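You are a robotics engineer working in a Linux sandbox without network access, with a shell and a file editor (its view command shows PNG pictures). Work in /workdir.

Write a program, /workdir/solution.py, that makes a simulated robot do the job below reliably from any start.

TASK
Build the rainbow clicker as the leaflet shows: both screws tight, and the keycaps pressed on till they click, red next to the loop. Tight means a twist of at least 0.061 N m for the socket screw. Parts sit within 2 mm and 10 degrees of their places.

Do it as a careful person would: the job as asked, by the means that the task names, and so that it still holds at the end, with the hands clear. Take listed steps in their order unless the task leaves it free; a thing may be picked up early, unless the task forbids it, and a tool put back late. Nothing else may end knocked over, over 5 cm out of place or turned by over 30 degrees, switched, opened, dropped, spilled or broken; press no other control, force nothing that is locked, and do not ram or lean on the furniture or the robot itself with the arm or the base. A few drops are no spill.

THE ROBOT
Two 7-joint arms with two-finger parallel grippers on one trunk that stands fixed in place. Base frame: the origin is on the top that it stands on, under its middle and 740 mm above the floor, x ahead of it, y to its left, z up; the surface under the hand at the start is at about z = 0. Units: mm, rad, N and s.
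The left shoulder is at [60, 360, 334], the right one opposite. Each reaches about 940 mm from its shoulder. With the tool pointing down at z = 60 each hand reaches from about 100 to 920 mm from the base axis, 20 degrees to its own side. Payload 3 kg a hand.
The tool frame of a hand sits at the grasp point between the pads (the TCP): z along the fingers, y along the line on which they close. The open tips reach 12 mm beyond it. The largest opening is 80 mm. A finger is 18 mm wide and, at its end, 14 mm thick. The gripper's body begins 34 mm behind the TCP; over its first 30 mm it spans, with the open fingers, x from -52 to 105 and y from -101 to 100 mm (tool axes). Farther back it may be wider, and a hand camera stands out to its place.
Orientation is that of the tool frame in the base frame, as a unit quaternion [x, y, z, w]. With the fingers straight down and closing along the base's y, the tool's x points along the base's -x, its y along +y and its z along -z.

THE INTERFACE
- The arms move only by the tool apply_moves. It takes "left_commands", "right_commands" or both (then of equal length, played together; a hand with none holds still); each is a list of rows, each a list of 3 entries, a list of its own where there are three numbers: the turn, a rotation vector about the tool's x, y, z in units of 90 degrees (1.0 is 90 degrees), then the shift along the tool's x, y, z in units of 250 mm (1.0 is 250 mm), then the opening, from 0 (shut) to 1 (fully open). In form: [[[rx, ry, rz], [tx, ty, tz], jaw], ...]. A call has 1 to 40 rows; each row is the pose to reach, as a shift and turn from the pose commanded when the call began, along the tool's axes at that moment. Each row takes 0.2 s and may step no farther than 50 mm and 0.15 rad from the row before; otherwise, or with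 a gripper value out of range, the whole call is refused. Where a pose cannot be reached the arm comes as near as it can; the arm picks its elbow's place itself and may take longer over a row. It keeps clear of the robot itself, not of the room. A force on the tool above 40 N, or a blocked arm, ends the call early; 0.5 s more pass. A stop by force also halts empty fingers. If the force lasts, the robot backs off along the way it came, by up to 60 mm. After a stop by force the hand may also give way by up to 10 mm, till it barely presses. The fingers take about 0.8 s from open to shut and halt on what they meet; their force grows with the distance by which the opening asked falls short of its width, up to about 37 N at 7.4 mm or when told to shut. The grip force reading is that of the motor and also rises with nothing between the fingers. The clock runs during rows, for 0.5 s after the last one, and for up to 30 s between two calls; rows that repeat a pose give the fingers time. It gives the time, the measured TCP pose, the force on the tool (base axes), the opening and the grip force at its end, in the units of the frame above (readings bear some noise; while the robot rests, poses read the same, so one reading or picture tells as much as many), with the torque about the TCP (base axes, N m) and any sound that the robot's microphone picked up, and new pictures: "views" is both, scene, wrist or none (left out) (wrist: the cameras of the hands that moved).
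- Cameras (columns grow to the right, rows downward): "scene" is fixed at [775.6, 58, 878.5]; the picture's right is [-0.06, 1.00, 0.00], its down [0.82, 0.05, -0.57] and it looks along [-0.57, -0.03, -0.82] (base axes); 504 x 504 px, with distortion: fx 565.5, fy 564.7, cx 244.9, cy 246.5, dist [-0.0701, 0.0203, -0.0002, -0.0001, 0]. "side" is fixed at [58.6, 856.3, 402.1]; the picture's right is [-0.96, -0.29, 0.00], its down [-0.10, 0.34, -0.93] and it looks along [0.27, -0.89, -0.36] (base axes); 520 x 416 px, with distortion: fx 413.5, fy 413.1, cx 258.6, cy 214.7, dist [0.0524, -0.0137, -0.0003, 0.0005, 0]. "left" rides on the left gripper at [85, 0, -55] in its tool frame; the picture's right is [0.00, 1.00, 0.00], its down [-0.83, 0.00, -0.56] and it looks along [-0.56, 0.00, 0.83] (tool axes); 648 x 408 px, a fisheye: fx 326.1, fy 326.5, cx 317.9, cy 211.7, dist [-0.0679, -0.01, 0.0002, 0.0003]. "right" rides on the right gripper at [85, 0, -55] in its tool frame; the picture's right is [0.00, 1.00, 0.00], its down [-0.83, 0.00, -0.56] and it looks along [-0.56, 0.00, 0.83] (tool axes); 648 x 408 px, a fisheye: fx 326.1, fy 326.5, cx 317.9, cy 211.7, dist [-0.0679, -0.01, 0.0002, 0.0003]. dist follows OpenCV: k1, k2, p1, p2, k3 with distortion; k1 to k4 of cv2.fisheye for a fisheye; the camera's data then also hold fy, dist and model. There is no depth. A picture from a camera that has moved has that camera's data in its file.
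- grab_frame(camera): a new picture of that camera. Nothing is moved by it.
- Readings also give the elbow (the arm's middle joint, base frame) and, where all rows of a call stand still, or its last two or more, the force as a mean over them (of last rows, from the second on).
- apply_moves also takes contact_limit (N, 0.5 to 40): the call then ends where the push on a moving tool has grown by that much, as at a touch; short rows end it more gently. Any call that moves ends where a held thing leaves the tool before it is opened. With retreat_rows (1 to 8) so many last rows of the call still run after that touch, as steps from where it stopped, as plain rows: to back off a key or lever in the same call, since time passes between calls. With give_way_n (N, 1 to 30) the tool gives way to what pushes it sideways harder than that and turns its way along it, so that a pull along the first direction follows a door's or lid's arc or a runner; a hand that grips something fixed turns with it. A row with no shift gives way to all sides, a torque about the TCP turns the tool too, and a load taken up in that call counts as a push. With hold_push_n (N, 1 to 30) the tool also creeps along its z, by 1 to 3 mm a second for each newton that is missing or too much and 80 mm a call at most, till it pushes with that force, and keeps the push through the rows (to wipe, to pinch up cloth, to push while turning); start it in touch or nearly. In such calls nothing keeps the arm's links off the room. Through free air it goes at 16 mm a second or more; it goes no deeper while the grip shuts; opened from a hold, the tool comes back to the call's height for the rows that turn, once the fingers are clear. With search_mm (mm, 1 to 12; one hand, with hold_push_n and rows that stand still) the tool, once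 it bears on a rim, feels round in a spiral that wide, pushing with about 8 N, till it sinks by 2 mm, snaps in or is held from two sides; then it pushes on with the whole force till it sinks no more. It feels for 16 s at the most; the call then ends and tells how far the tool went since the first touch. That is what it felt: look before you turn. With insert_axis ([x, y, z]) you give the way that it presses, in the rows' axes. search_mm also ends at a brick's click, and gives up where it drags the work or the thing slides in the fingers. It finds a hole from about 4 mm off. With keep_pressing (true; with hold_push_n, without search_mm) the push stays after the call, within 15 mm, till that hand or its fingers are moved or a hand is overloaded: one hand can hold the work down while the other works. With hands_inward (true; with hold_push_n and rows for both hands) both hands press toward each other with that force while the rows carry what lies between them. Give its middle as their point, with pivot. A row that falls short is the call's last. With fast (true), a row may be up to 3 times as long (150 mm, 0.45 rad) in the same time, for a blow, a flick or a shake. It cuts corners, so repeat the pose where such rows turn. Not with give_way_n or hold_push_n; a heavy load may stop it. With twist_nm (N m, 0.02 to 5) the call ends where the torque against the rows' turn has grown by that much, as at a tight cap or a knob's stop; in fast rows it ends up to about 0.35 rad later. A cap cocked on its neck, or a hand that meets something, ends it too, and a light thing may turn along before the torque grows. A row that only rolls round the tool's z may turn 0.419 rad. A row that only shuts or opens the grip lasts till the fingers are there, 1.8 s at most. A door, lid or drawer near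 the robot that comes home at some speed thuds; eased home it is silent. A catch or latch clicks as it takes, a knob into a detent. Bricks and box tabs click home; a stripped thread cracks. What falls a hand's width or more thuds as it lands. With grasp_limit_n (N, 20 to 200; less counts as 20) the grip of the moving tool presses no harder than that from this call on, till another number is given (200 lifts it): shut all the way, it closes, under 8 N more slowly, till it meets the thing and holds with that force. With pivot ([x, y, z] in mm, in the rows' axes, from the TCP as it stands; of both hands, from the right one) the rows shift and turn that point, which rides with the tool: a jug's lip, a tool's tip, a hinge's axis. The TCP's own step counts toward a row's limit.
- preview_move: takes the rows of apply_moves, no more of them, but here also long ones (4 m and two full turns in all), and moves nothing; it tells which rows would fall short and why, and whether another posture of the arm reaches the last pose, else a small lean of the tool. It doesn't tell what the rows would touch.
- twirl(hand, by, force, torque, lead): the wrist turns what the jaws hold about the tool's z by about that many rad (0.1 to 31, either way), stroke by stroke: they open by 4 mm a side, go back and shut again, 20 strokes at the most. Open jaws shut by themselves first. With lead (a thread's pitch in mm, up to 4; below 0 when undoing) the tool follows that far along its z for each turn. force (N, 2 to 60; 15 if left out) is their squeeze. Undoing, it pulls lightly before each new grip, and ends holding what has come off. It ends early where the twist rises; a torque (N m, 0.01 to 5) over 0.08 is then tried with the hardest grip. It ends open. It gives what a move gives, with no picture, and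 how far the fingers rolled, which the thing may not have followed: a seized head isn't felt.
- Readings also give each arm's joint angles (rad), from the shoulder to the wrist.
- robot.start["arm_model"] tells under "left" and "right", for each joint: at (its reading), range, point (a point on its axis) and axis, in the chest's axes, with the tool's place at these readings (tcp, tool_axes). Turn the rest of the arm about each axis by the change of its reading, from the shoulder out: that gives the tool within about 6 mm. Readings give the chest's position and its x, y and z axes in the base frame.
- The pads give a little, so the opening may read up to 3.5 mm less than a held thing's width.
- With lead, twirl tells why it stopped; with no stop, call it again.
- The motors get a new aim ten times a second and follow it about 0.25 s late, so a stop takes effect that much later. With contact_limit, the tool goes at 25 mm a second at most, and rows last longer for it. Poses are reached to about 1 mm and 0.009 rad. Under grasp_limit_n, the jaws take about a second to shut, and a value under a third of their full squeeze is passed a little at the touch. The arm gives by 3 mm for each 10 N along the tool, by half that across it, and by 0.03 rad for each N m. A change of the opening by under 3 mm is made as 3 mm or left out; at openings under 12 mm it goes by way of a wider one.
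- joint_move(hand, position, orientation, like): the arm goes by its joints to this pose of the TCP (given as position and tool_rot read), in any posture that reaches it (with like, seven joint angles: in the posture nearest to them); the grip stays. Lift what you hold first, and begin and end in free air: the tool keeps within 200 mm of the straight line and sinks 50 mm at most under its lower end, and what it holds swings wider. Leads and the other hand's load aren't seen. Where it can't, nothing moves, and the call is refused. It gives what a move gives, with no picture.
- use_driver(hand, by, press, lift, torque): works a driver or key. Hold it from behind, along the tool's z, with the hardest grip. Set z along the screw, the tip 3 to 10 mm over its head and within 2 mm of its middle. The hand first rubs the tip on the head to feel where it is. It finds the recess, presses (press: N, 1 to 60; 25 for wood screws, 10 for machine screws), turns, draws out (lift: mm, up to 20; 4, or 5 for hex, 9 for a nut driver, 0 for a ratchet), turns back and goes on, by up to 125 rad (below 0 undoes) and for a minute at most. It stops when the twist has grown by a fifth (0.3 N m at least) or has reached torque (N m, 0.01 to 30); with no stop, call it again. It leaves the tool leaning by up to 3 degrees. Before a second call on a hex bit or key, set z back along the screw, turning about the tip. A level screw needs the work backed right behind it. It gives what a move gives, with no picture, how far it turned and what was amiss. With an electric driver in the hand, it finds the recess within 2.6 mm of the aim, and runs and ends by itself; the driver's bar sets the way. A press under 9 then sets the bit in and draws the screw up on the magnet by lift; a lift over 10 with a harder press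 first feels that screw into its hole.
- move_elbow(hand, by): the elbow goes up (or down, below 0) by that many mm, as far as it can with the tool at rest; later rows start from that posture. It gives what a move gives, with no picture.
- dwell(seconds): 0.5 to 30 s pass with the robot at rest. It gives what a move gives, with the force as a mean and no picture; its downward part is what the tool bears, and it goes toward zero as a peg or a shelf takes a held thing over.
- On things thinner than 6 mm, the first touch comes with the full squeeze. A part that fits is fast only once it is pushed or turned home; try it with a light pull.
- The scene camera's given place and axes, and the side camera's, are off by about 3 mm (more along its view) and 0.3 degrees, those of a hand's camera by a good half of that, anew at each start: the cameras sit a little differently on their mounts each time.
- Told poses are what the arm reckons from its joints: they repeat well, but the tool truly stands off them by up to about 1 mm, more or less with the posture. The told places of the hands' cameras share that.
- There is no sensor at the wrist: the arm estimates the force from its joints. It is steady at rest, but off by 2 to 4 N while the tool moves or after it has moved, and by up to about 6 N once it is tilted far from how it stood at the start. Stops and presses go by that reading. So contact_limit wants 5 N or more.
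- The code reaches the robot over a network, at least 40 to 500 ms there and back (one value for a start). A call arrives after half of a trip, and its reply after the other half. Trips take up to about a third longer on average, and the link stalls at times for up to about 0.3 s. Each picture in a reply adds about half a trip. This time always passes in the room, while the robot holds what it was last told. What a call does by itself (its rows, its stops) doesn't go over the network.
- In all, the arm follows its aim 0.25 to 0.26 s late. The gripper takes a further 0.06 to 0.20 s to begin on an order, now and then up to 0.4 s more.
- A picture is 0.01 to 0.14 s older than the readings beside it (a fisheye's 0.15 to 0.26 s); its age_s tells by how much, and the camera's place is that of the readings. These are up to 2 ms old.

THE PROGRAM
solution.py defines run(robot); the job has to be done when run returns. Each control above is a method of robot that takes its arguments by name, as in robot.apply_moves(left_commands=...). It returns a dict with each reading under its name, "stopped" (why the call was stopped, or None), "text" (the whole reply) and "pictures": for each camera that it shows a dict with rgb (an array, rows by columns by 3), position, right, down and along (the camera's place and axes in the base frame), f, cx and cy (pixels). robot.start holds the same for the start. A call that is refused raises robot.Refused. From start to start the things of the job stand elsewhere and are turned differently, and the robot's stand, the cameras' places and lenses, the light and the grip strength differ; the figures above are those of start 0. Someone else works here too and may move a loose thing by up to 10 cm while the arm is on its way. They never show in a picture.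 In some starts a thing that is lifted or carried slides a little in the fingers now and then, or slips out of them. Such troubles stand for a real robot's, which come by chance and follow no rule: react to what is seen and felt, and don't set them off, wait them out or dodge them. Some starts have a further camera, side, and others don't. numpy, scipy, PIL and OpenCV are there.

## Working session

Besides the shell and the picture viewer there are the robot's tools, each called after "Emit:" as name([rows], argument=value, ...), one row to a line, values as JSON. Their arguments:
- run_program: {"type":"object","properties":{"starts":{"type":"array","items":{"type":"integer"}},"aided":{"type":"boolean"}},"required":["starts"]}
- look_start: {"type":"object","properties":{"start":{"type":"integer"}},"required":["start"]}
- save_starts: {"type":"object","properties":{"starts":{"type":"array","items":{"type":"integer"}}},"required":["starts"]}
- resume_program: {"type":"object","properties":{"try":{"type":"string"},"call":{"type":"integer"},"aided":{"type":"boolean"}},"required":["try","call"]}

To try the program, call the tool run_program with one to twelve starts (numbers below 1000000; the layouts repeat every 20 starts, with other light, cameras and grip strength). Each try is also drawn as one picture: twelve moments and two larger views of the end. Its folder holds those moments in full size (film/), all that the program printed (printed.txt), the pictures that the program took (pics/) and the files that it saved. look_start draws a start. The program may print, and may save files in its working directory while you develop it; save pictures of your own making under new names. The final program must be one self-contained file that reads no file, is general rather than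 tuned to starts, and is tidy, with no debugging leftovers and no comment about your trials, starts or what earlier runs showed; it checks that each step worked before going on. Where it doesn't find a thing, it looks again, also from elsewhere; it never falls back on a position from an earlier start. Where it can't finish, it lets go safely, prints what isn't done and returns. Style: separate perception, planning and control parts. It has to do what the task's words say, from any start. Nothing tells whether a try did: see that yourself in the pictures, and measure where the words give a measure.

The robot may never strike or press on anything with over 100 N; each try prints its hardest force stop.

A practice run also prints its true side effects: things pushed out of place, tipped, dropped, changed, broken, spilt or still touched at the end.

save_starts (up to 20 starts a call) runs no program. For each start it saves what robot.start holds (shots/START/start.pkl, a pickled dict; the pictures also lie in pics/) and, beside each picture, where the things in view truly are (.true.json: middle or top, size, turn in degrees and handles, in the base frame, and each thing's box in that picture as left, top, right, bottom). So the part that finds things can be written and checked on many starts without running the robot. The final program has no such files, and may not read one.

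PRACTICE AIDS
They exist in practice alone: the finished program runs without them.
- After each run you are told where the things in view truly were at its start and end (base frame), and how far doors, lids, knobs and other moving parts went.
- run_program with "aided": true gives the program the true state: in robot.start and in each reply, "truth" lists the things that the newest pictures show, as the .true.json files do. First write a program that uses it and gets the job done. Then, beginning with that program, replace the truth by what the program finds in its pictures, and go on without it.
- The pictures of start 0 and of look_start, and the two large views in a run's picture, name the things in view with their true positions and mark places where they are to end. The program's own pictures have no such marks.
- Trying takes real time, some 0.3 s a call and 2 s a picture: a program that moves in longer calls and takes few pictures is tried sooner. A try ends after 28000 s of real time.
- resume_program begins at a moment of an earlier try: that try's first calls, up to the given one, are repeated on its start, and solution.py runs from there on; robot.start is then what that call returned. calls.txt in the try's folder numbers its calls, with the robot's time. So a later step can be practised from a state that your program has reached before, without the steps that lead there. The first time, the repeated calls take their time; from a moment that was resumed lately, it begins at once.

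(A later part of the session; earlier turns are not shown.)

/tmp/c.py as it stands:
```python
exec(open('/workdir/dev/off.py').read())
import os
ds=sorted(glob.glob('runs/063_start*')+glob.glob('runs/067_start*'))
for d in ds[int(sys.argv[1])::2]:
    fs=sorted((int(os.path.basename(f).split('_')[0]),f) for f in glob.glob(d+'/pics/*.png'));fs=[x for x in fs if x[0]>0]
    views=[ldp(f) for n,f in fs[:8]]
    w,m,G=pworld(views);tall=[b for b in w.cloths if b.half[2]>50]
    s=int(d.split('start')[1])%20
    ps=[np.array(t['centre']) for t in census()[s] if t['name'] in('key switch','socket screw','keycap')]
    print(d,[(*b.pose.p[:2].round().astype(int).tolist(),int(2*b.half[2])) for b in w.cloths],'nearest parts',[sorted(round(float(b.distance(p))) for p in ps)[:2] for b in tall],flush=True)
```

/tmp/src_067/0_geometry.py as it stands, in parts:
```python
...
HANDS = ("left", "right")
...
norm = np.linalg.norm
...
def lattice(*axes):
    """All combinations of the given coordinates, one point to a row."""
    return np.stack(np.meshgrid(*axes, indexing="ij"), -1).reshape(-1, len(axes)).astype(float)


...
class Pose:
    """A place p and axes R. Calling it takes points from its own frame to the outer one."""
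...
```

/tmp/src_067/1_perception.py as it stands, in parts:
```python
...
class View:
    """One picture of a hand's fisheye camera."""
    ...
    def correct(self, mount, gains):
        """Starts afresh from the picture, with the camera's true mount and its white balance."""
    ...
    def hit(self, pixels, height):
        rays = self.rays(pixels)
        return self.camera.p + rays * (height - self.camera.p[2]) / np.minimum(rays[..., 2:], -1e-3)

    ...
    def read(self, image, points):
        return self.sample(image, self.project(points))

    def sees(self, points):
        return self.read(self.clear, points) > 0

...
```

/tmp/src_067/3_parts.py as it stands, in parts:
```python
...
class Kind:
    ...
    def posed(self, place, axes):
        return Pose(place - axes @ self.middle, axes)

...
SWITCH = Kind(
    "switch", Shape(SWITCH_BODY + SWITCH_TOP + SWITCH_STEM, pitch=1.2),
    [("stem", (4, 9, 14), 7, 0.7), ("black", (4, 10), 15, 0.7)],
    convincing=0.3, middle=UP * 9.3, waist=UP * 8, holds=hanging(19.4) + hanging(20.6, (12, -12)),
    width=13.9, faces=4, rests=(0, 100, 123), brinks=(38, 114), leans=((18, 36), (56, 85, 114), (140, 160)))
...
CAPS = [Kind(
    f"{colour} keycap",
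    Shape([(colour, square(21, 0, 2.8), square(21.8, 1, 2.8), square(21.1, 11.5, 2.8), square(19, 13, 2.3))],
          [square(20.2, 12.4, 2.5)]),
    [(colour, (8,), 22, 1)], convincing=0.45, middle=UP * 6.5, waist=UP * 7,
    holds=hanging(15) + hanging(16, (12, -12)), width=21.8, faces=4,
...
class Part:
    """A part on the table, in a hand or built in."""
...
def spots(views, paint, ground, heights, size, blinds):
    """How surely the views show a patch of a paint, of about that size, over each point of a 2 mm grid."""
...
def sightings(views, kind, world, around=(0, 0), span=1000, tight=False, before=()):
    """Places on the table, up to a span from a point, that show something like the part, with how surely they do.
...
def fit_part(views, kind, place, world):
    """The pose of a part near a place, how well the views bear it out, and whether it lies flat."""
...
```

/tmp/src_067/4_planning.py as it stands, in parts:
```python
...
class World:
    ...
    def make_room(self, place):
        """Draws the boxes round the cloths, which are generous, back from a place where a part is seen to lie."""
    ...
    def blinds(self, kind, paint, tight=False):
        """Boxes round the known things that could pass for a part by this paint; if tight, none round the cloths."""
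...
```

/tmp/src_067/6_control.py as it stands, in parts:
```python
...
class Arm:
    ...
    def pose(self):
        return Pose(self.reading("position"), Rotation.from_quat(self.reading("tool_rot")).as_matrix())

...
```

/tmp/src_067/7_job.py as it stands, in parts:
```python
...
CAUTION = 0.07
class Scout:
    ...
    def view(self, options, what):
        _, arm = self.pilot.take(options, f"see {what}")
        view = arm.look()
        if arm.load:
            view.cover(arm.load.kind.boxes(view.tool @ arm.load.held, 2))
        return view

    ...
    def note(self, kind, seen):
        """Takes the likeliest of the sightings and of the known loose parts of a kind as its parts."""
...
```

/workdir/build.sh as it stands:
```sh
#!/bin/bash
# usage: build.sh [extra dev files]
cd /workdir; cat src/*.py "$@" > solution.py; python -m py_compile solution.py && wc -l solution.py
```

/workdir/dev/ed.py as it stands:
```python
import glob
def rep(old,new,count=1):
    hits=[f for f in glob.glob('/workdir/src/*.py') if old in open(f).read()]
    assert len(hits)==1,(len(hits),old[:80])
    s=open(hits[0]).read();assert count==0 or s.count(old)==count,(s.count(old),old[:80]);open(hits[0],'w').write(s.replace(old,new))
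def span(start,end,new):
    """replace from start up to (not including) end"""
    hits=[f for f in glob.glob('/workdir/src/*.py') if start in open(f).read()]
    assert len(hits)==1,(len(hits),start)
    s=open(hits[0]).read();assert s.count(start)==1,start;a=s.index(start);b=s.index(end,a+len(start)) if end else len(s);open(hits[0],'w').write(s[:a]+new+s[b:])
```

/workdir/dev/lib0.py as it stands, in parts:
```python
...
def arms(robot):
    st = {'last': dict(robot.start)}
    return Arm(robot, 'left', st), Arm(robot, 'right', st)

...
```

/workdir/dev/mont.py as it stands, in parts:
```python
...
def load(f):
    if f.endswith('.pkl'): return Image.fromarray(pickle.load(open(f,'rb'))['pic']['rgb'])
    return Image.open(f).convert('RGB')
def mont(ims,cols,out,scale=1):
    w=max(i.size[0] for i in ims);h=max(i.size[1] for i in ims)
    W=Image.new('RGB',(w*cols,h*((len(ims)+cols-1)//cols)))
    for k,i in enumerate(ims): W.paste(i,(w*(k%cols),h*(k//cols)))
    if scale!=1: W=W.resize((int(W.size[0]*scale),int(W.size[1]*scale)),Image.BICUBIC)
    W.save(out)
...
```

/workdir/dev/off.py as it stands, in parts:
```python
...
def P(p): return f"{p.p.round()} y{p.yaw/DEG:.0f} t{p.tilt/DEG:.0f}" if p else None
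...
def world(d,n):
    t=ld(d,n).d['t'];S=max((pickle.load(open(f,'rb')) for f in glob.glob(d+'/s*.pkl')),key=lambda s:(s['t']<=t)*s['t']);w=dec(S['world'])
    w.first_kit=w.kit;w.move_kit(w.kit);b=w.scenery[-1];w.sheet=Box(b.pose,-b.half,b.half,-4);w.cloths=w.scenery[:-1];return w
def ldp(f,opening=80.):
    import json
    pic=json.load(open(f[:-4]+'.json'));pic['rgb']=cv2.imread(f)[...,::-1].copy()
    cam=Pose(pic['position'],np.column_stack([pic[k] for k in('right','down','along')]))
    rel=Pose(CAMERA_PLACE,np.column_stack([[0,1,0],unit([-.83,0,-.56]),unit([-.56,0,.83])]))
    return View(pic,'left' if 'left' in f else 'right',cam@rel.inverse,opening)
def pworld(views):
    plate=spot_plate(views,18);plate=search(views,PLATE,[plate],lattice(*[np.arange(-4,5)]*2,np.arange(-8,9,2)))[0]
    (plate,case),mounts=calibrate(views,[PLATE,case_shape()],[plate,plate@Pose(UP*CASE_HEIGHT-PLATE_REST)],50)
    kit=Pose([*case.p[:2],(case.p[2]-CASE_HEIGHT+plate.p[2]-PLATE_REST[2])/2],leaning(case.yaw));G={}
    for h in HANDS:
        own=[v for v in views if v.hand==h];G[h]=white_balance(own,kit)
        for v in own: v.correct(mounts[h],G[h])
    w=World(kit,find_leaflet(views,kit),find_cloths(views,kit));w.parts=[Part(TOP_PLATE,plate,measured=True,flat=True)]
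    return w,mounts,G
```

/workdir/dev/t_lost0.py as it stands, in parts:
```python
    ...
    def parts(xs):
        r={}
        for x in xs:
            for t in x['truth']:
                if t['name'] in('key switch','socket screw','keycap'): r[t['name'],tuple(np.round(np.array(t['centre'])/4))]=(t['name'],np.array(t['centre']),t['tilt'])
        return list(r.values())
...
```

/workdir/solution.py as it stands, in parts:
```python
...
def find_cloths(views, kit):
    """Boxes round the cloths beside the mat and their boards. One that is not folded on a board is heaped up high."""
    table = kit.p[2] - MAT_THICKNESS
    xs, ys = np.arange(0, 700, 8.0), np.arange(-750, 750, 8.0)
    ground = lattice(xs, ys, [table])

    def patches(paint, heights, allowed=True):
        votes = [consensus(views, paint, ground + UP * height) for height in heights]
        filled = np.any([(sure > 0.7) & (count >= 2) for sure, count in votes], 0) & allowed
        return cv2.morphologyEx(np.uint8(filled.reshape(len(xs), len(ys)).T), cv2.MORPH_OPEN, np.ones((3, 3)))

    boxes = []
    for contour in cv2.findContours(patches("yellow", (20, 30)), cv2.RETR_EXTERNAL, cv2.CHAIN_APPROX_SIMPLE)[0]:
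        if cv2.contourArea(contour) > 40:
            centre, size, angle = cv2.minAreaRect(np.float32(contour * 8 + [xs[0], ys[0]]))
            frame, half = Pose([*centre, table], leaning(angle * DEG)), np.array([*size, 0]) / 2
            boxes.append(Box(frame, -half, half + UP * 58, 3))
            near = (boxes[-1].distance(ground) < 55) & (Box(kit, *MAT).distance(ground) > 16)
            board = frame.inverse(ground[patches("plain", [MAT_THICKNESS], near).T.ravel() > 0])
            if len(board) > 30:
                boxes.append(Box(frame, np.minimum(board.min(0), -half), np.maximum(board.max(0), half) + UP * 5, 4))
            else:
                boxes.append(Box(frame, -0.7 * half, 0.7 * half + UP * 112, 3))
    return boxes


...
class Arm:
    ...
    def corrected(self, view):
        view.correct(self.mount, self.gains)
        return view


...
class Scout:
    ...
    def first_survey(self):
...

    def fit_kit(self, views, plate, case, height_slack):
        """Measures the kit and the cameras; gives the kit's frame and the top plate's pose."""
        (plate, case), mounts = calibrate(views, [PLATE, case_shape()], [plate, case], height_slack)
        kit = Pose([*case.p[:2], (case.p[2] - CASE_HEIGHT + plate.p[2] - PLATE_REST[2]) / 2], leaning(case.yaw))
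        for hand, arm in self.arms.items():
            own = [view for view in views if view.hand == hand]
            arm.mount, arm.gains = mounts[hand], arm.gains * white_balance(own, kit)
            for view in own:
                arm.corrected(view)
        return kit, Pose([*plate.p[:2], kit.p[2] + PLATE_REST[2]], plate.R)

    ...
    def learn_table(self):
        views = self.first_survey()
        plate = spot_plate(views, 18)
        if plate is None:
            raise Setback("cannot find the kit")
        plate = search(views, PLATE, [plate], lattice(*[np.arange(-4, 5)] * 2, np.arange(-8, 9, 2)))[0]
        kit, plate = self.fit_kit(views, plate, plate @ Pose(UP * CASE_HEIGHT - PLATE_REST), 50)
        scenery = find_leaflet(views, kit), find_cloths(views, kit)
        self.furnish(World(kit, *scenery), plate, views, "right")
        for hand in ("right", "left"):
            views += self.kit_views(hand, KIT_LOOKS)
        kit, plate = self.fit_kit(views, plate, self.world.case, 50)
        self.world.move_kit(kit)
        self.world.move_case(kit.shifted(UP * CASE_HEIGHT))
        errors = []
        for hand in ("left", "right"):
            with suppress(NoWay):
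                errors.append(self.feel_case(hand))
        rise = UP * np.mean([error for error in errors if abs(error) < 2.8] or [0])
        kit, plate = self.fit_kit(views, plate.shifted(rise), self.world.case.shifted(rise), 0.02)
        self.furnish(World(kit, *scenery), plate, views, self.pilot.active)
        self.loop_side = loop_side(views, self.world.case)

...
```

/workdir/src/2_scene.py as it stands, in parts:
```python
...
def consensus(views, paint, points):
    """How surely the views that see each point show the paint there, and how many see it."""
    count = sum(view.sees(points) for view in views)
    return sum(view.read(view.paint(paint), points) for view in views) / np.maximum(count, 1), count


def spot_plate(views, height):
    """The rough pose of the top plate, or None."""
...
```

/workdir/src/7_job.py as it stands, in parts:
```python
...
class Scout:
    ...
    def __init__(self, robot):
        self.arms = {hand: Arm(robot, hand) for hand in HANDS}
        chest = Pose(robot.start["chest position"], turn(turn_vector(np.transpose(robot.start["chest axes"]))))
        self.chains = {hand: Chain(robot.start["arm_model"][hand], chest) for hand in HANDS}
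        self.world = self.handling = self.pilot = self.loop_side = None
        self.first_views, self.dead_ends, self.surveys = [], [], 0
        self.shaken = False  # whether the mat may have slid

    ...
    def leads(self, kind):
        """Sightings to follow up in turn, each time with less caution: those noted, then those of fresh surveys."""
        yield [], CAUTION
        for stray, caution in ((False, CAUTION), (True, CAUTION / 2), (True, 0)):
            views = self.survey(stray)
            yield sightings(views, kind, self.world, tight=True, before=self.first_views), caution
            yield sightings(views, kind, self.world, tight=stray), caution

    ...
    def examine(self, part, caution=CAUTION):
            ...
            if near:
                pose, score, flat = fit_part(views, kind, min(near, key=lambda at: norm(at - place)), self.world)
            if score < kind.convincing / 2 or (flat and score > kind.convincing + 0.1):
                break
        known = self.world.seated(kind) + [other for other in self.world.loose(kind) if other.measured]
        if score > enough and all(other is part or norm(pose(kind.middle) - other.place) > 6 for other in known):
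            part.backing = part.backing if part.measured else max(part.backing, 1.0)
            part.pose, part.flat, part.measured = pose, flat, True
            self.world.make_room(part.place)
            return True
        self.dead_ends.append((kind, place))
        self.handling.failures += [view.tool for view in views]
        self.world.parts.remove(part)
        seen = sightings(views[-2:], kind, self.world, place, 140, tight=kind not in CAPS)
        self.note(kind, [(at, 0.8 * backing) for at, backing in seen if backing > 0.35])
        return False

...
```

View /workdir/pics/a.png

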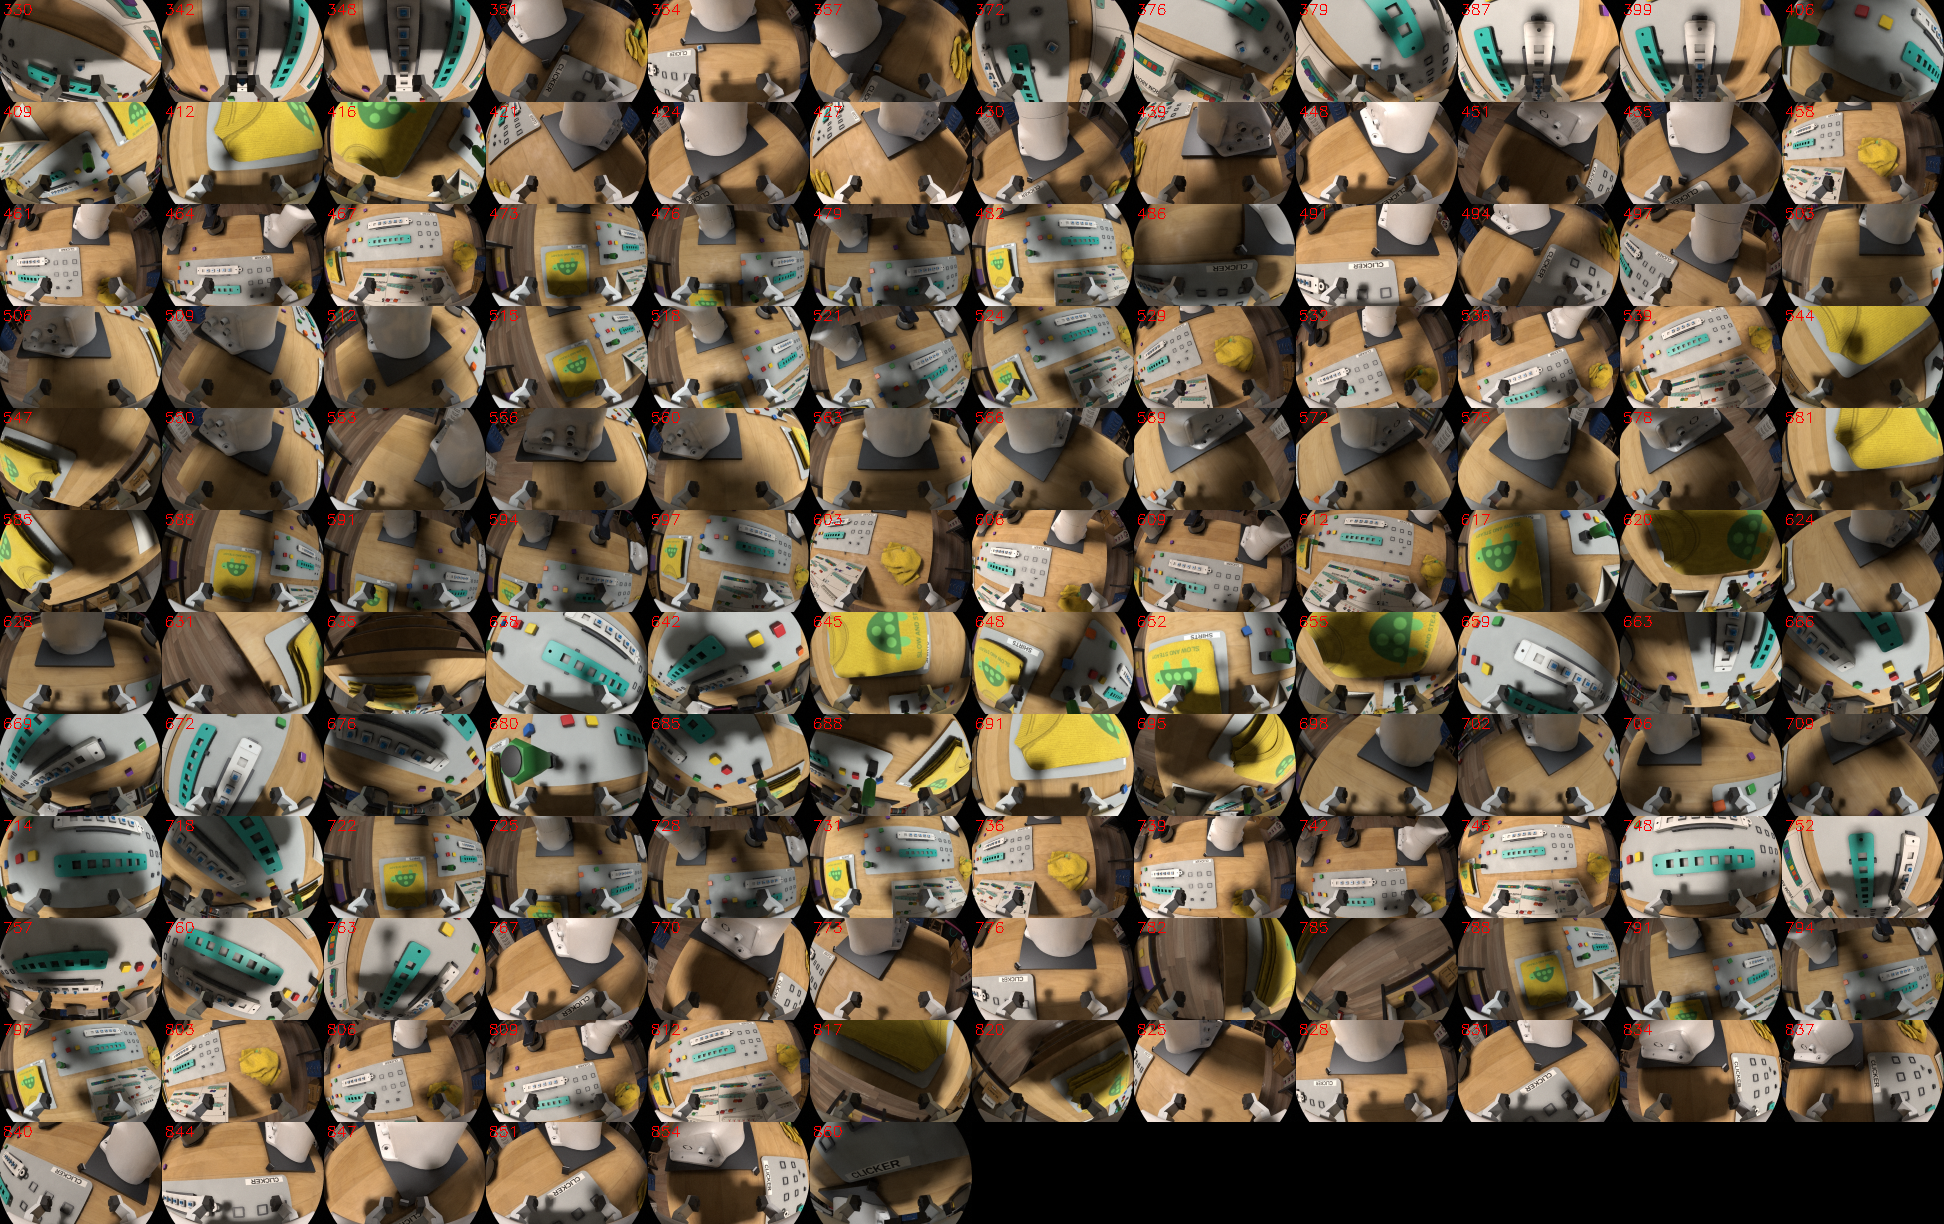

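```bash
cd /workdir && cat >> dev/off.py <<'E'
def pics(d):
    import os
    return [x for x in sorted((int(os.path.basename(f).split('_')[0]),f) for f in glob.glob(d+'/pics/*.png')) if x[0]>0]
def prun(d,skip=0):
    fs=pics(d)[skip:];first=[ldp(f) for n,f in fs[:8]];w,m,G=pworld(first)
    def get(n):
        v=ldp(dict(fs)[n]);v.correct(m[v.hand],G[v.hand]);return v
    return w,first,get,[n for n,f in fs]
E
cat > /tmp/e.py <<'E'
exec(open('/workdir/dev/off.py').read())
w,first,get,ns=prun('runs/067_start350')
T=np.array([149,259,-3.])
views=first+[get(n) for n in ns[8:18]]
S=lambda seen:[(*a[:2].astype(int).tolist(),round(float(b),2)) for a,b in seen[:12]]
for k in CAPS:
    for a,b in sightings(views,k,w)[:1]: w.parts.append(Part(k,k.posed(a,np.eye(3)),b))
print(S(sightings(views,SWITCH,w)))
print(S(sightings(first,SWITCH,w)))
for c in SWITCH.cues:
    g=lattice(np.arange(119,180,2.),np.arange(229,290,2.),[w.table]).reshape(31,31,3)
    print(c[0],spots(views,c[0],g,c[1],c[2],w.blinds(SWITCH,c[0]))[11:20,11:20].max())
for g in ((448,451),(451,455),(486,491),(494,497),(767,770),(773,776),(825,828),(831,834),(837,840),(844,847),(851,854)):
    vs=[get(n) for n in g];seen=sightings(vs,SWITCH,w,T,70,tight=True);p,s,f=fit_part(vs,SWITCH,T,w)
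    print(g,[v.hit(np.array([[324.,204]]),w.table)[0][:2].round() for v in vs[:1]],S(seen)[:4],P(p),round(s,2),f)
mont([np.ascontiguousarray(get(n).picture['rgb']) for n in (ns[1],ns[2],486,491,494,497)],3)
E
python /tmp/e.py
```

```text
[(162, 164, 0.52), (196, 362, 0.41), (436, 30, 0.38), (144, 436, 0.36), (430, 114, 0.36), (400, -172, 0.34), (152, 256, 0.31), (148, -442, 0.26), (110, -272, 0.26), (168, 310, 0.24), (152, -404, 0.24), (72, 268, 0.23)]
[(162, 164, 0.48), (436, 30, 0.43), (194, 362, 0.42), (430, 114, 0.4), (144, 438, 0.39), (150, 256, 0.35), (108, -272, 0.32), (72, 268, 0.29), (146, -446, 0.29), (168, 310, 0.28), (150, -410, 0.26), (400, -174, 0.26)]
stem 0.0
black 0.6219478
(448, 451) [array([ 81., 267.])] [(155, 257, 0.24)] [155. 254.   3.] y-46 t123 0.35 True
(451, 455) [array([ 28., 232.])] [(153, 259, 0.29), (79, 269, 0.26)] [155. 255.   3.] y-44 t123 0.42 True
(486, 491) [array([162., 216.])] [(79, 269, 0.4), (151, 257, 0.22)] [154. 255.   3.] y-45 t123 0.34 True
(494, 497) [array([159., 257.])] [(153, 257, 0.35)] [155. 255.   3.] y-45 t123 0.35 True
(767, 770) [array([102., 271.])] [(153, 257, 0.25), (79, 265, 0.16)] [155. 255.   3.] y-45 t123 0.41 True
(773, 776) [array([121., 460.])] [(153, 255, 0.31)] [154. 255.   3.] y-44 t123 0.31 True
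(825, 828) [array([114., 501.])] [(153, 255, 0.3), (179, 303, 0.2)] [154. 255.   3.] y-44 t123 0.25 True
(831, 834) [array([158., 258.])] [(153, 257, 0.4)] [155. 255.   3.] y-44 t123 0.61 True
(837, 840) [array([159., 251.])] [(79, 271, 0.43), (153, 255, 0.29)] [155. 255.   3.] y-43 t123 0.34 True
(844, 847) [array([160., 196.])] [(151, 257, 0.18)] [154. 254.  -0.] y-52 t100 0.18 True
(851, 854) [array([154., 260.])] [(153, 257, 0.39)] [155. 255.   3.] y-43 t123 0.58 True
```

View /workdir/pics/a.png

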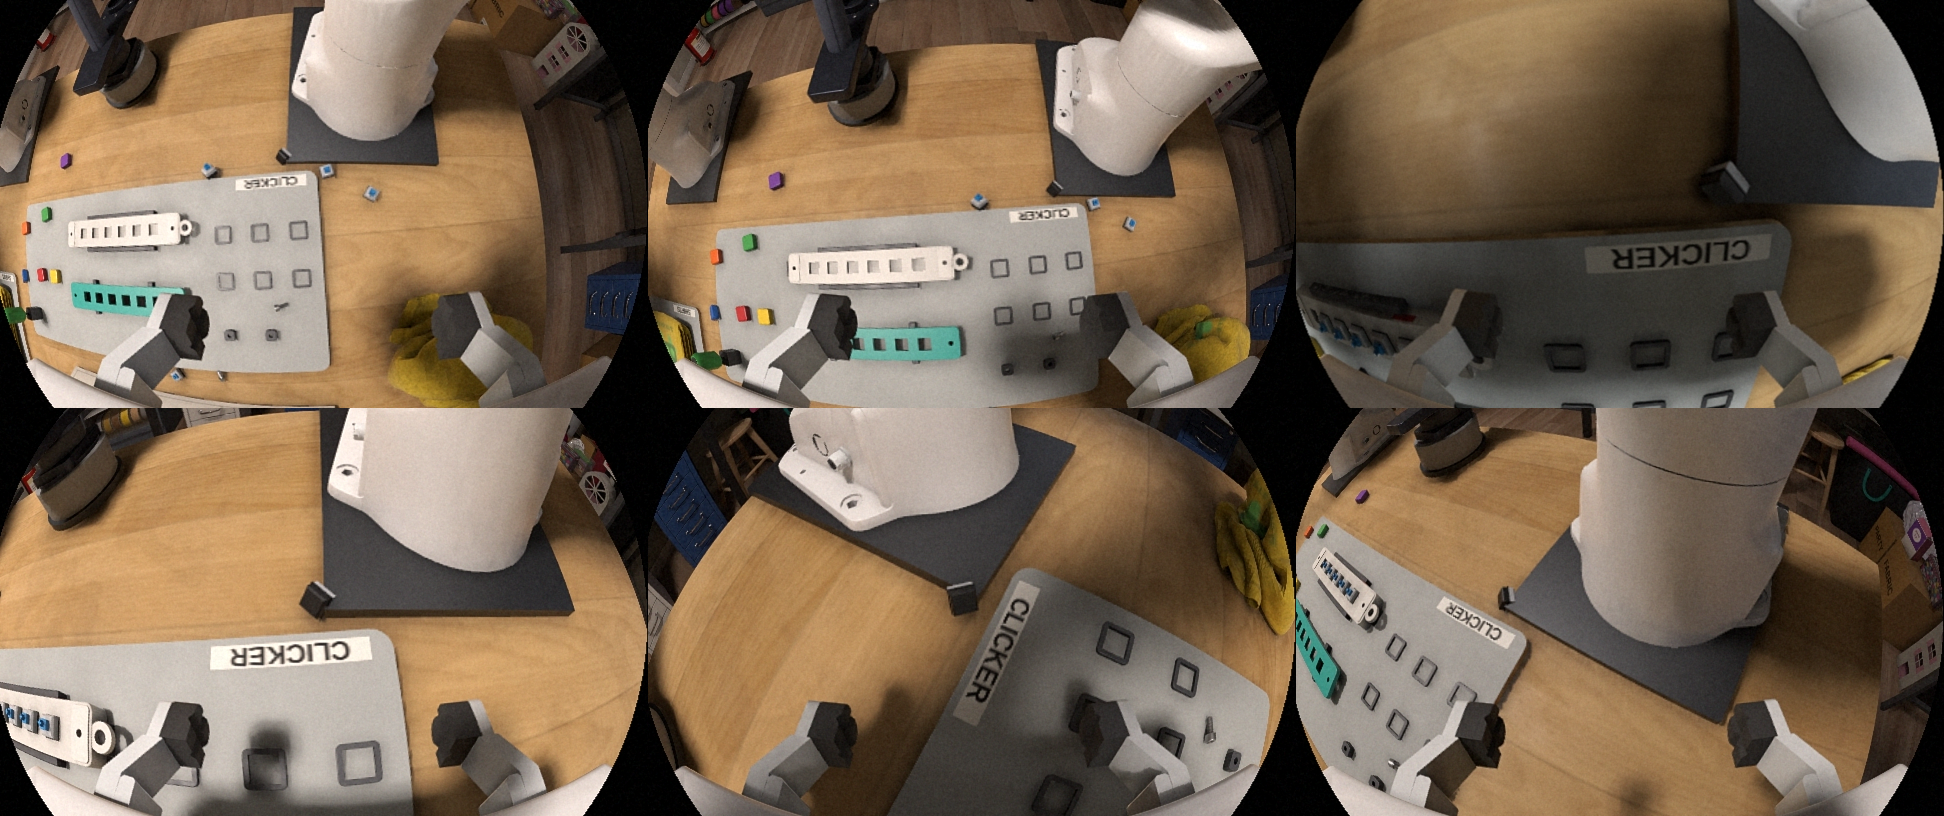

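```bash
cd /workdir && python - <<'E'
import sys;sys.path.insert(0,'dev')
from ed import *
rep("self.first_views, self.dead_ends, self.surveys = [], [], 0","self.first_views, self.dead_ends, self.near_misses, self.surveys = [], [], [], 0")
rep('''        """Sightings to follow up in turn, each time with less caution: those noted, then those of fresh surveys."""
        yield [], CAUTION
        for stray, caution in ((False, CAUTION), (True, CAUTION / 2), (True, 0)):
''','''        """Sightings to follow up, with less and less caution: those noted, then near misses and fresh surveys."""
        yield [], CAUTION
        for stray, caution in ((False, CAUTION), (True, CAUTION / 2), (True, 0)):
            if again := [(place, 1.2) for other, place in self.near_misses if other is kind]:
                yield again, caution
''')
rep('''            self.world.make_room(part.place)
            return True
        self.dead_ends.append((kind, place))
''','''            self.near_misses = [miss for miss in self.near_misses if norm(miss[1] - part.place) > 20]
            self.world.make_room(part.place)
            return True
        if kind.convincing < score <= enough:
            self.near_misses.append((kind, pose(kind.middle)))
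        self.dead_ends.append((kind, place))
''')
rep("self.note(kind, [(at, 0.8 * backing) for at, backing in seen if backing > 0.35])","self.note(kind, [(at, min(0.8, 1.7 * part.backing) * backing) for at, backing in seen if backing > 0.35])")
E
./build.sh; awk 'length>120' src/*.py; grep -n "PAINTS = " -A14 src/1_perception.py; grep -n "def paint" -A32 src/1_perception.py
cat > /tmp/e.py <<'E'
exec(open('/workdir/dev/off.py').read())
fs=pics('runs/063_start300');views=[ldp(f) for n,f in fs[:16]]
xs, ys = np.arange(0, 650, 2.0), np.arange(-550, 550, 2.0)
ims=[]
for vs in (views[:8],views[8:]):
    sure,_=consensus(vs,'teal',lattice(xs,ys,[18]));s=sure.reshape(len(xs),len(ys))
    ims.append(cv2.resize(np.uint8(np.dstack([s*255,s*255,(s>.45)*255])),(648,408)));print(P(spot_plate(vs,18)))
mont([np.ascontiguousarray(v.picture['rgb']) for v in views[2:4]+views[6:8]]+ims,3)
E
python /tmp/e.py
```

```text
3030 solution.py
7:PAINTS = {
8-    "red": (-20, 7, 0.3), "orange": (9, 24, 0.45), "yellow": (40, 66, 0.32),
9-    "green": (100, 148, 0.25), "blue": (200, 240, 0.3), "purple": (252, 305, 0.22),
10-    "teal": (158, 187, 0.25), "stem": (194, 226, 0.33), "wood": (24, 40, 0.24), "handle": (72, 150, 0.3),
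11-}
12-LOOKALIKES = (("stem", "blue"), ("green", "handle"))
13-EDGE_DIRECTIONS = 8
14-NO_SHIFT = np.zeros((1, 3))
15-
16-
17-class View:
18-    """One picture of a hand's fisheye camera."""
19-
20-    def __init__(self, picture, hand, tool, opening):
21-        left, _, right = np.linalg.svd(np.column_stack([picture[k] for k in ("right", "down", "along")]))
125:    def paint(self, name):
126-        """The tint of the clear pixels, kept for the next time."""
127-        if name not in self.maps:
128-            self.maps[name] = np.float32(self.tint(name) * self.clear)
129-        return self.maps[name]
130-
131-    @cached_property
132-    def edges(self):
133-        """For each direction across an edge, how surely each pixel lies on such an edge."""
134-        light = cv2.GaussianBlur(self.smooth.mean(2), (0, 0), 4) + 25
135-        dx, dy = (cv2.Sobel(self.smooth, -1, *order) / 8 / light[..., None] for order in ((1, 0), (0, 1)))
136-        angles = np.arange(EDGE_DIRECTIONS) * np.pi / EDGE_DIRECTIONS
137-        slope = np.array([norm(dx * np.float32(np.cos(a)) + dy * np.float32(np.sin(a)), axis=2) for a in angles])
138-        along = np.roll(slope, EDGE_DIRECTIONS // 2, 0)
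139-        return np.float16((slope - along) / (slope + along + 0.07) * self.clear)
140-
141-
142-# ======================================================================================
143-# Perception: shapes and how they are fitted to pictures
144-# ======================================================================================
145-
146-def ring(radius, z, sides=16, x=0.0):
147-    angles = np.arange(sides) * 2 * np.pi / sides
148-    return np.c_[x + radius * np.cos(angles), radius * np.sin(angles), np.full(sides, z)]
149-
150-
151-def hexagon(radius, z):
152-    return ring(radius, z, 6)[:, [1, 0, 2]]
153-
154-
155-def oblong(length, width, z, corner=0.0, x=0.0):
156-    signs = np.array([(1, 1), (-1, 1), (-1, -1), (1, -1)])
157-    angles = (np.arange(4)[:, None] + (np.linspace(0, 1, 4) if corner else 0)) * np.pi / 2
None
[364.  37.  18.] y-85 t0
```

View /workdir/pics/a.png

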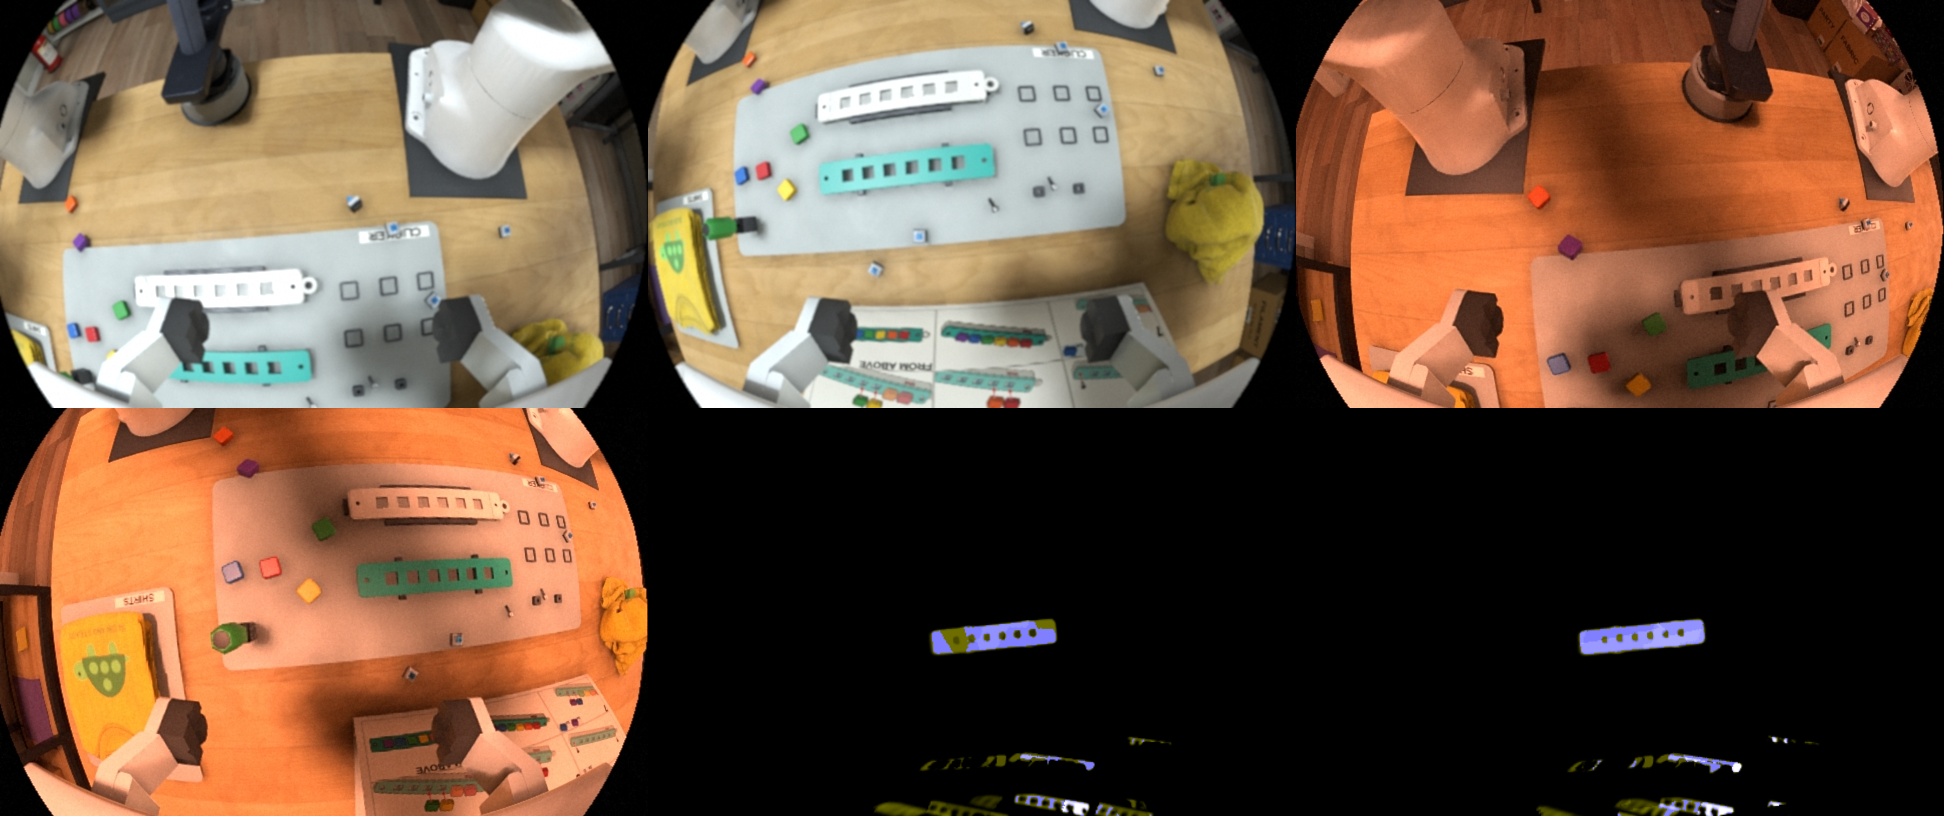

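```bash
cd /workdir && sed -n 17,60p src/1_perception.py; sed -n 88,100p src/2_scene.py; cat > /tmp/e.py <<'E'
exec(open('/workdir/dev/off.py').read())
pts=lattice([125],[-374,-354,-334,334,354,374],np.arange(40,121,10))
def wb(views):
    colours = np.vstack([view.read(view.rgb, pts)[view.sees(pts)] for view in views])
    n=len(colours);colours = colours[colours.max(1) <= max(245, np.percentile(colours.max(1), 20))] + 1
    return np.float32(1 / np.median(colours / colours.mean(1, keepdims=True), 0)),n,np.median(colours.max(1))
R=[]
for d in sorted(glob.glob('runs/05[0-9]_start*')+glob.glob('runs/04[0-9]_start*')):
    try: D=[pickle.load(open(f'{d}/v{n:03d}.pkl','rb')) for n in range(8)];S=pickle.load(open(f'{d}/s1.pkl','rb'))
    except FileNotFoundError: continue
    if D[0]['kit']: continue
    for h in HANDS:
        vs=[View(x['pic'],h,Pose(x['p'],x['R']),80.) for x in D if x['hand']==h];g,n,m=wb(vs);G=S['arms'][h][1]
        R.append((np.ptp(np.log(G)),np.ptp(np.log(g/G)),d,h,G.round(2),(g/G).round(2),n,m))
R.sort(key=lambda r:-r[0]);print(len(R))
for r in R[:10]: print(*r)
print(np.percentile([r[0] for r in R],[50,75,90,100]),np.percentile([r[1] for r in R],[50,75,90,100]),np.median([r[5] for r in R],0),min(r[6] for r in R))
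E
time python /tmp/e.py
```

```text
class View:
    """One picture of a hand's fisheye camera."""

    def __init__(self, picture, hand, tool, opening):
        left, _, right = np.linalg.svd(np.column_stack([picture[k] for k in ("right", "down", "along")]))
        self.told = Pose(picture["position"], left @ right)
        self.picture, self.hand, self.tool, self.opening = picture, hand, tool, opening
        self.focal = np.array([picture["f"], picture["fy"]])
        self.centre = np.array([picture["cx"], picture["cy"]])
        self.bend = np.r_[picture["dist"][::-1], 1.0]
        self.correct(np.zeros(6), np.ones(3))

    def correct(self, mount, gains):
        """Starts afresh from the picture, with the camera's true mount and its white balance."""
        for name in ("smooth", "edges"):
            vars(self).pop(name, None)
        self.camera, self.gains, self.maps = self.told.nudged(mount), np.float32(gains), {}
        self.clear = np.zeros(self.picture["rgb"].shape[:2], np.uint8)
        cv2.circle(self.clear, [int(c) for c in self.centre], int(0.95 * self.focal[0]), 1, -1)
        self.clear[:3] = self.clear[-3:] = 0
        self.cover(finger_boxes(self.tool, self.opening))
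        rim = self.project(self.tool(lattice([21], np.linspace(-110, 110, 23), [-31])))
        cv2.fillPoly(self.clear, [np.int32(np.vstack([rim, rim[::-1] + [0, 300]]))], 0)

    def cover(self, boxes):
        """Rules out the pixels that these boxes take up."""
        self.clear = self.uncovered(boxes)

    def uncovered(self, boxes):
        """The clear pixels that these boxes do not take up."""
        mask = self.clear.copy()
        for box in boxes:
            points = box.points(3 if box.half.max() < 30 else 9, box.margin)
            points = points[unit(points - self.camera.p) @ self.camera.R[:, 2] > 0.1]
            if len(points):
                cv2.fillConvexPoly(mask, cv2.convexHull(np.int32(np.round(self.project(points)))), 0)
        return mask

    def project(self, points):
        local = (np.asarray(points, float) - self.camera.p) @ self.camera.R
        radius = np.hypot(local[..., 0], local[..., 1]) + 1e-12
        angle = np.arctan2(radius, local[..., 2])
        scale = angle * np.polyval(self.bend, np.minimum(angle, 1.5) ** 2) / radius
        return local[..., :2] * scale[..., None] * self.focal + self.centre

def loop_side(views, case):
    """The sign of the case's x at the end that has the loop."""
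    return max((-1, 1), key=lambda side: edge_share(views, LOOP, case @ Pose([111 * side, 0, 0])))


def white_balance(views, kit):
    """The gains that make the mat grey in these views."""
    points = kit(lattice(np.arange(-250, 251, 20), [-40, 35, 50, 160], [0]))
    colours = np.vstack([view.read(view.rgb, points)[view.sees(points)] for view in views])
    colours = colours[colours.max(1) <= max(245, np.percentile(colours.max(1), 20))] + 1
    return np.float32(1 / np.median(colours / colours.mean(1, keepdims=True), 0))

38
0.12952211 0.35594612 runs/059_start298 right [0.95 0.98 1.08] [0.86 1.   1.23] 84 127.65625
0.1218984 0.18202224 runs/042_start41 right [0.95 0.98 1.08] [0.92 1.01 1.1 ] 84 139.125
0.098156385 0.16172719 runs/059_start298 left [0.96 0.98 1.06] [0.93 1.01 1.09] 90 167.98828
0.09381413 0.19755536 runs/058_start16 right [1.05 1.   0.95] [0.91 1.   1.1 ] 83 138.35938
0.0882913 0.10773869 runs/059_start273 right [1.06 0.98 0.97] [0.94 1.01 1.05] 83 161.73242
0.077659756 0.17367387 runs/042_start53 right [0.97 0.99 1.05] [0.92 1.01 1.09] 85 135.25
0.0761978 0.20078117 runs/059_start266 right [1.04 0.99 0.97] [0.9 1.  1.1] 84 100.38965
0.07375602 0.12250472 runs/059_start275 left [1.04 1.   0.97] [0.94 1.01 1.06] 83 170.07812
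0.07197256 0.13113213 runs/042_start41 left [0.98 0.97 1.05] [0.94 1.   1.07] 86 136.9668
0.058796063 0.1847822 runs/058_start5 right [1.03 1.01 0.97] [0.91 1.   1.1 ] 84 142.41797
[0.04 0.06 0.09 0.13] [0.15 0.19 0.22 0.36] [0.93 1.01 1.08] 82
real	0m1.751s
user	0m1.047s
sys	0m0.132s
```

```bash
cd /workdir && python - <<'E'
import sys;sys.path.insert(0,'dev')
from ed import *
span('''def white_balance(views, kit):
''','''    colours = np.vstack([view.read(view.rgb''','''# Places without a colour of their own: on the mat and, less truly so, on the fronts of the arms' bases.
MAT_POINTS = lattice(np.arange(-250, 251, 20), [-40, 35, 50, 160], [0])
BASE_FRONTS = lattice([125], [-374, -354, -334, 334, 354, 374], np.arange(40, 121, 10))


def white_balance(views, points):
    """The gains that make some places grey in these views."""
''')
rep('''        for hand, arm in self.arms.items():
            own = [view for view in views if view.hand == hand]
            arm.mount, arm.gains = mounts[hand], arm.gains * white_balance(own, kit)
            for view in own:
                arm.corrected(view)
''','''        for hand, arm in self.arms.items():
            arm.mount = mounts[hand]
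        self.balance(views, kit(MAT_POINTS))
''')
rep('''    def fit_kit(self, views''','''    def balance(self, views, points):
        """Takes each camera's colour cast, as some grey places show it, out of these views and all later ones."""
        for hand, arm in self.arms.items():
            own = [view for view in views if view.hand == hand]
            arm.gains = arm.gains * white_balance(own, points)
            for view in own:
                arm.corrected(view)

    def fit_kit(self, views''')
rep('''        views = self.first_survey()
        plate = spot_plate(views, 18)
''','''        views = self.first_survey()
        if spot_plate(views, 18) is None:
            self.balance(views, BASE_FRONTS)
        plate = spot_plate(views, 18)
''')
E
sed -i 's/white_balance(own,kit)/white_balance(own,kit(MAT_POINTS))*own[0].gains/; s/^def pworld(views):/def pworld(views):\n    if spot_plate(views,18) is None:\n        for h in HANDS:\n            own=[v for v in views if v.hand==h];g=white_balance(own,BASE_FRONTS);[v.correct(np.zeros(6),g) for v in own]/' dev/off.py
./build.sh; sed -i 's/^            if len(board) > 30:/            print("board",len(board),np.round(centre),end=" ")\n&/' solution.py
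(python /tmp/c.py 0 > /tmp/b0.txt 2>&1 & python /tmp/c.py 1 > /tmp/b1.txt 2>&1; wait); cat /tmp/b0.txt /tmp/b1.txt | sed 's/\[(.*)\]//'; ./build.sh
```

```text
3042 solution.py
runs/063_start300  nearest parts [[155, 162]]
runs/063_start305  nearest parts [[139, 164]]
runs/063_start309  nearest parts [[147, 184]]
runs/063_start311  nearest parts [[124, 145]]
runs/063_start314  nearest parts [[195, 205]]
runs/063_start319  nearest parts [[119, 178]]
runs/067_start342  nearest parts [[83, 149]]
runs/067_start344  nearest parts [[115, 118]]
runs/067_start346  nearest parts [[80, 138]]
runs/067_start348  nearest parts [[130, 150]]
runs/067_start350  nearest parts [[155, 156]]
runs/067_start352  nearest parts [[92, 157]]
runs/063_start301  nearest parts [[138, 201]]
runs/063_start307  nearest parts []
runs/063_start310  nearest parts [[154, 162]]
runs/063_start312  nearest parts [[98, 164]]
runs/063_start318  nearest parts [[89, 151]]
runs/063_start333  nearest parts [[93, 139]]
runs/067_start343  nearest parts [[128, 159]]
runs/067_start345  nearest parts [[139, 164]]
runs/067_start347  nearest parts [[99, 116]]
runs/067_start349  nearest parts [[147, 184]]
runs/067_start351  nearest parts [[128, 138]]
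runs/067_start353  nearest parts [[99, 145]]
3042 solution.py
```

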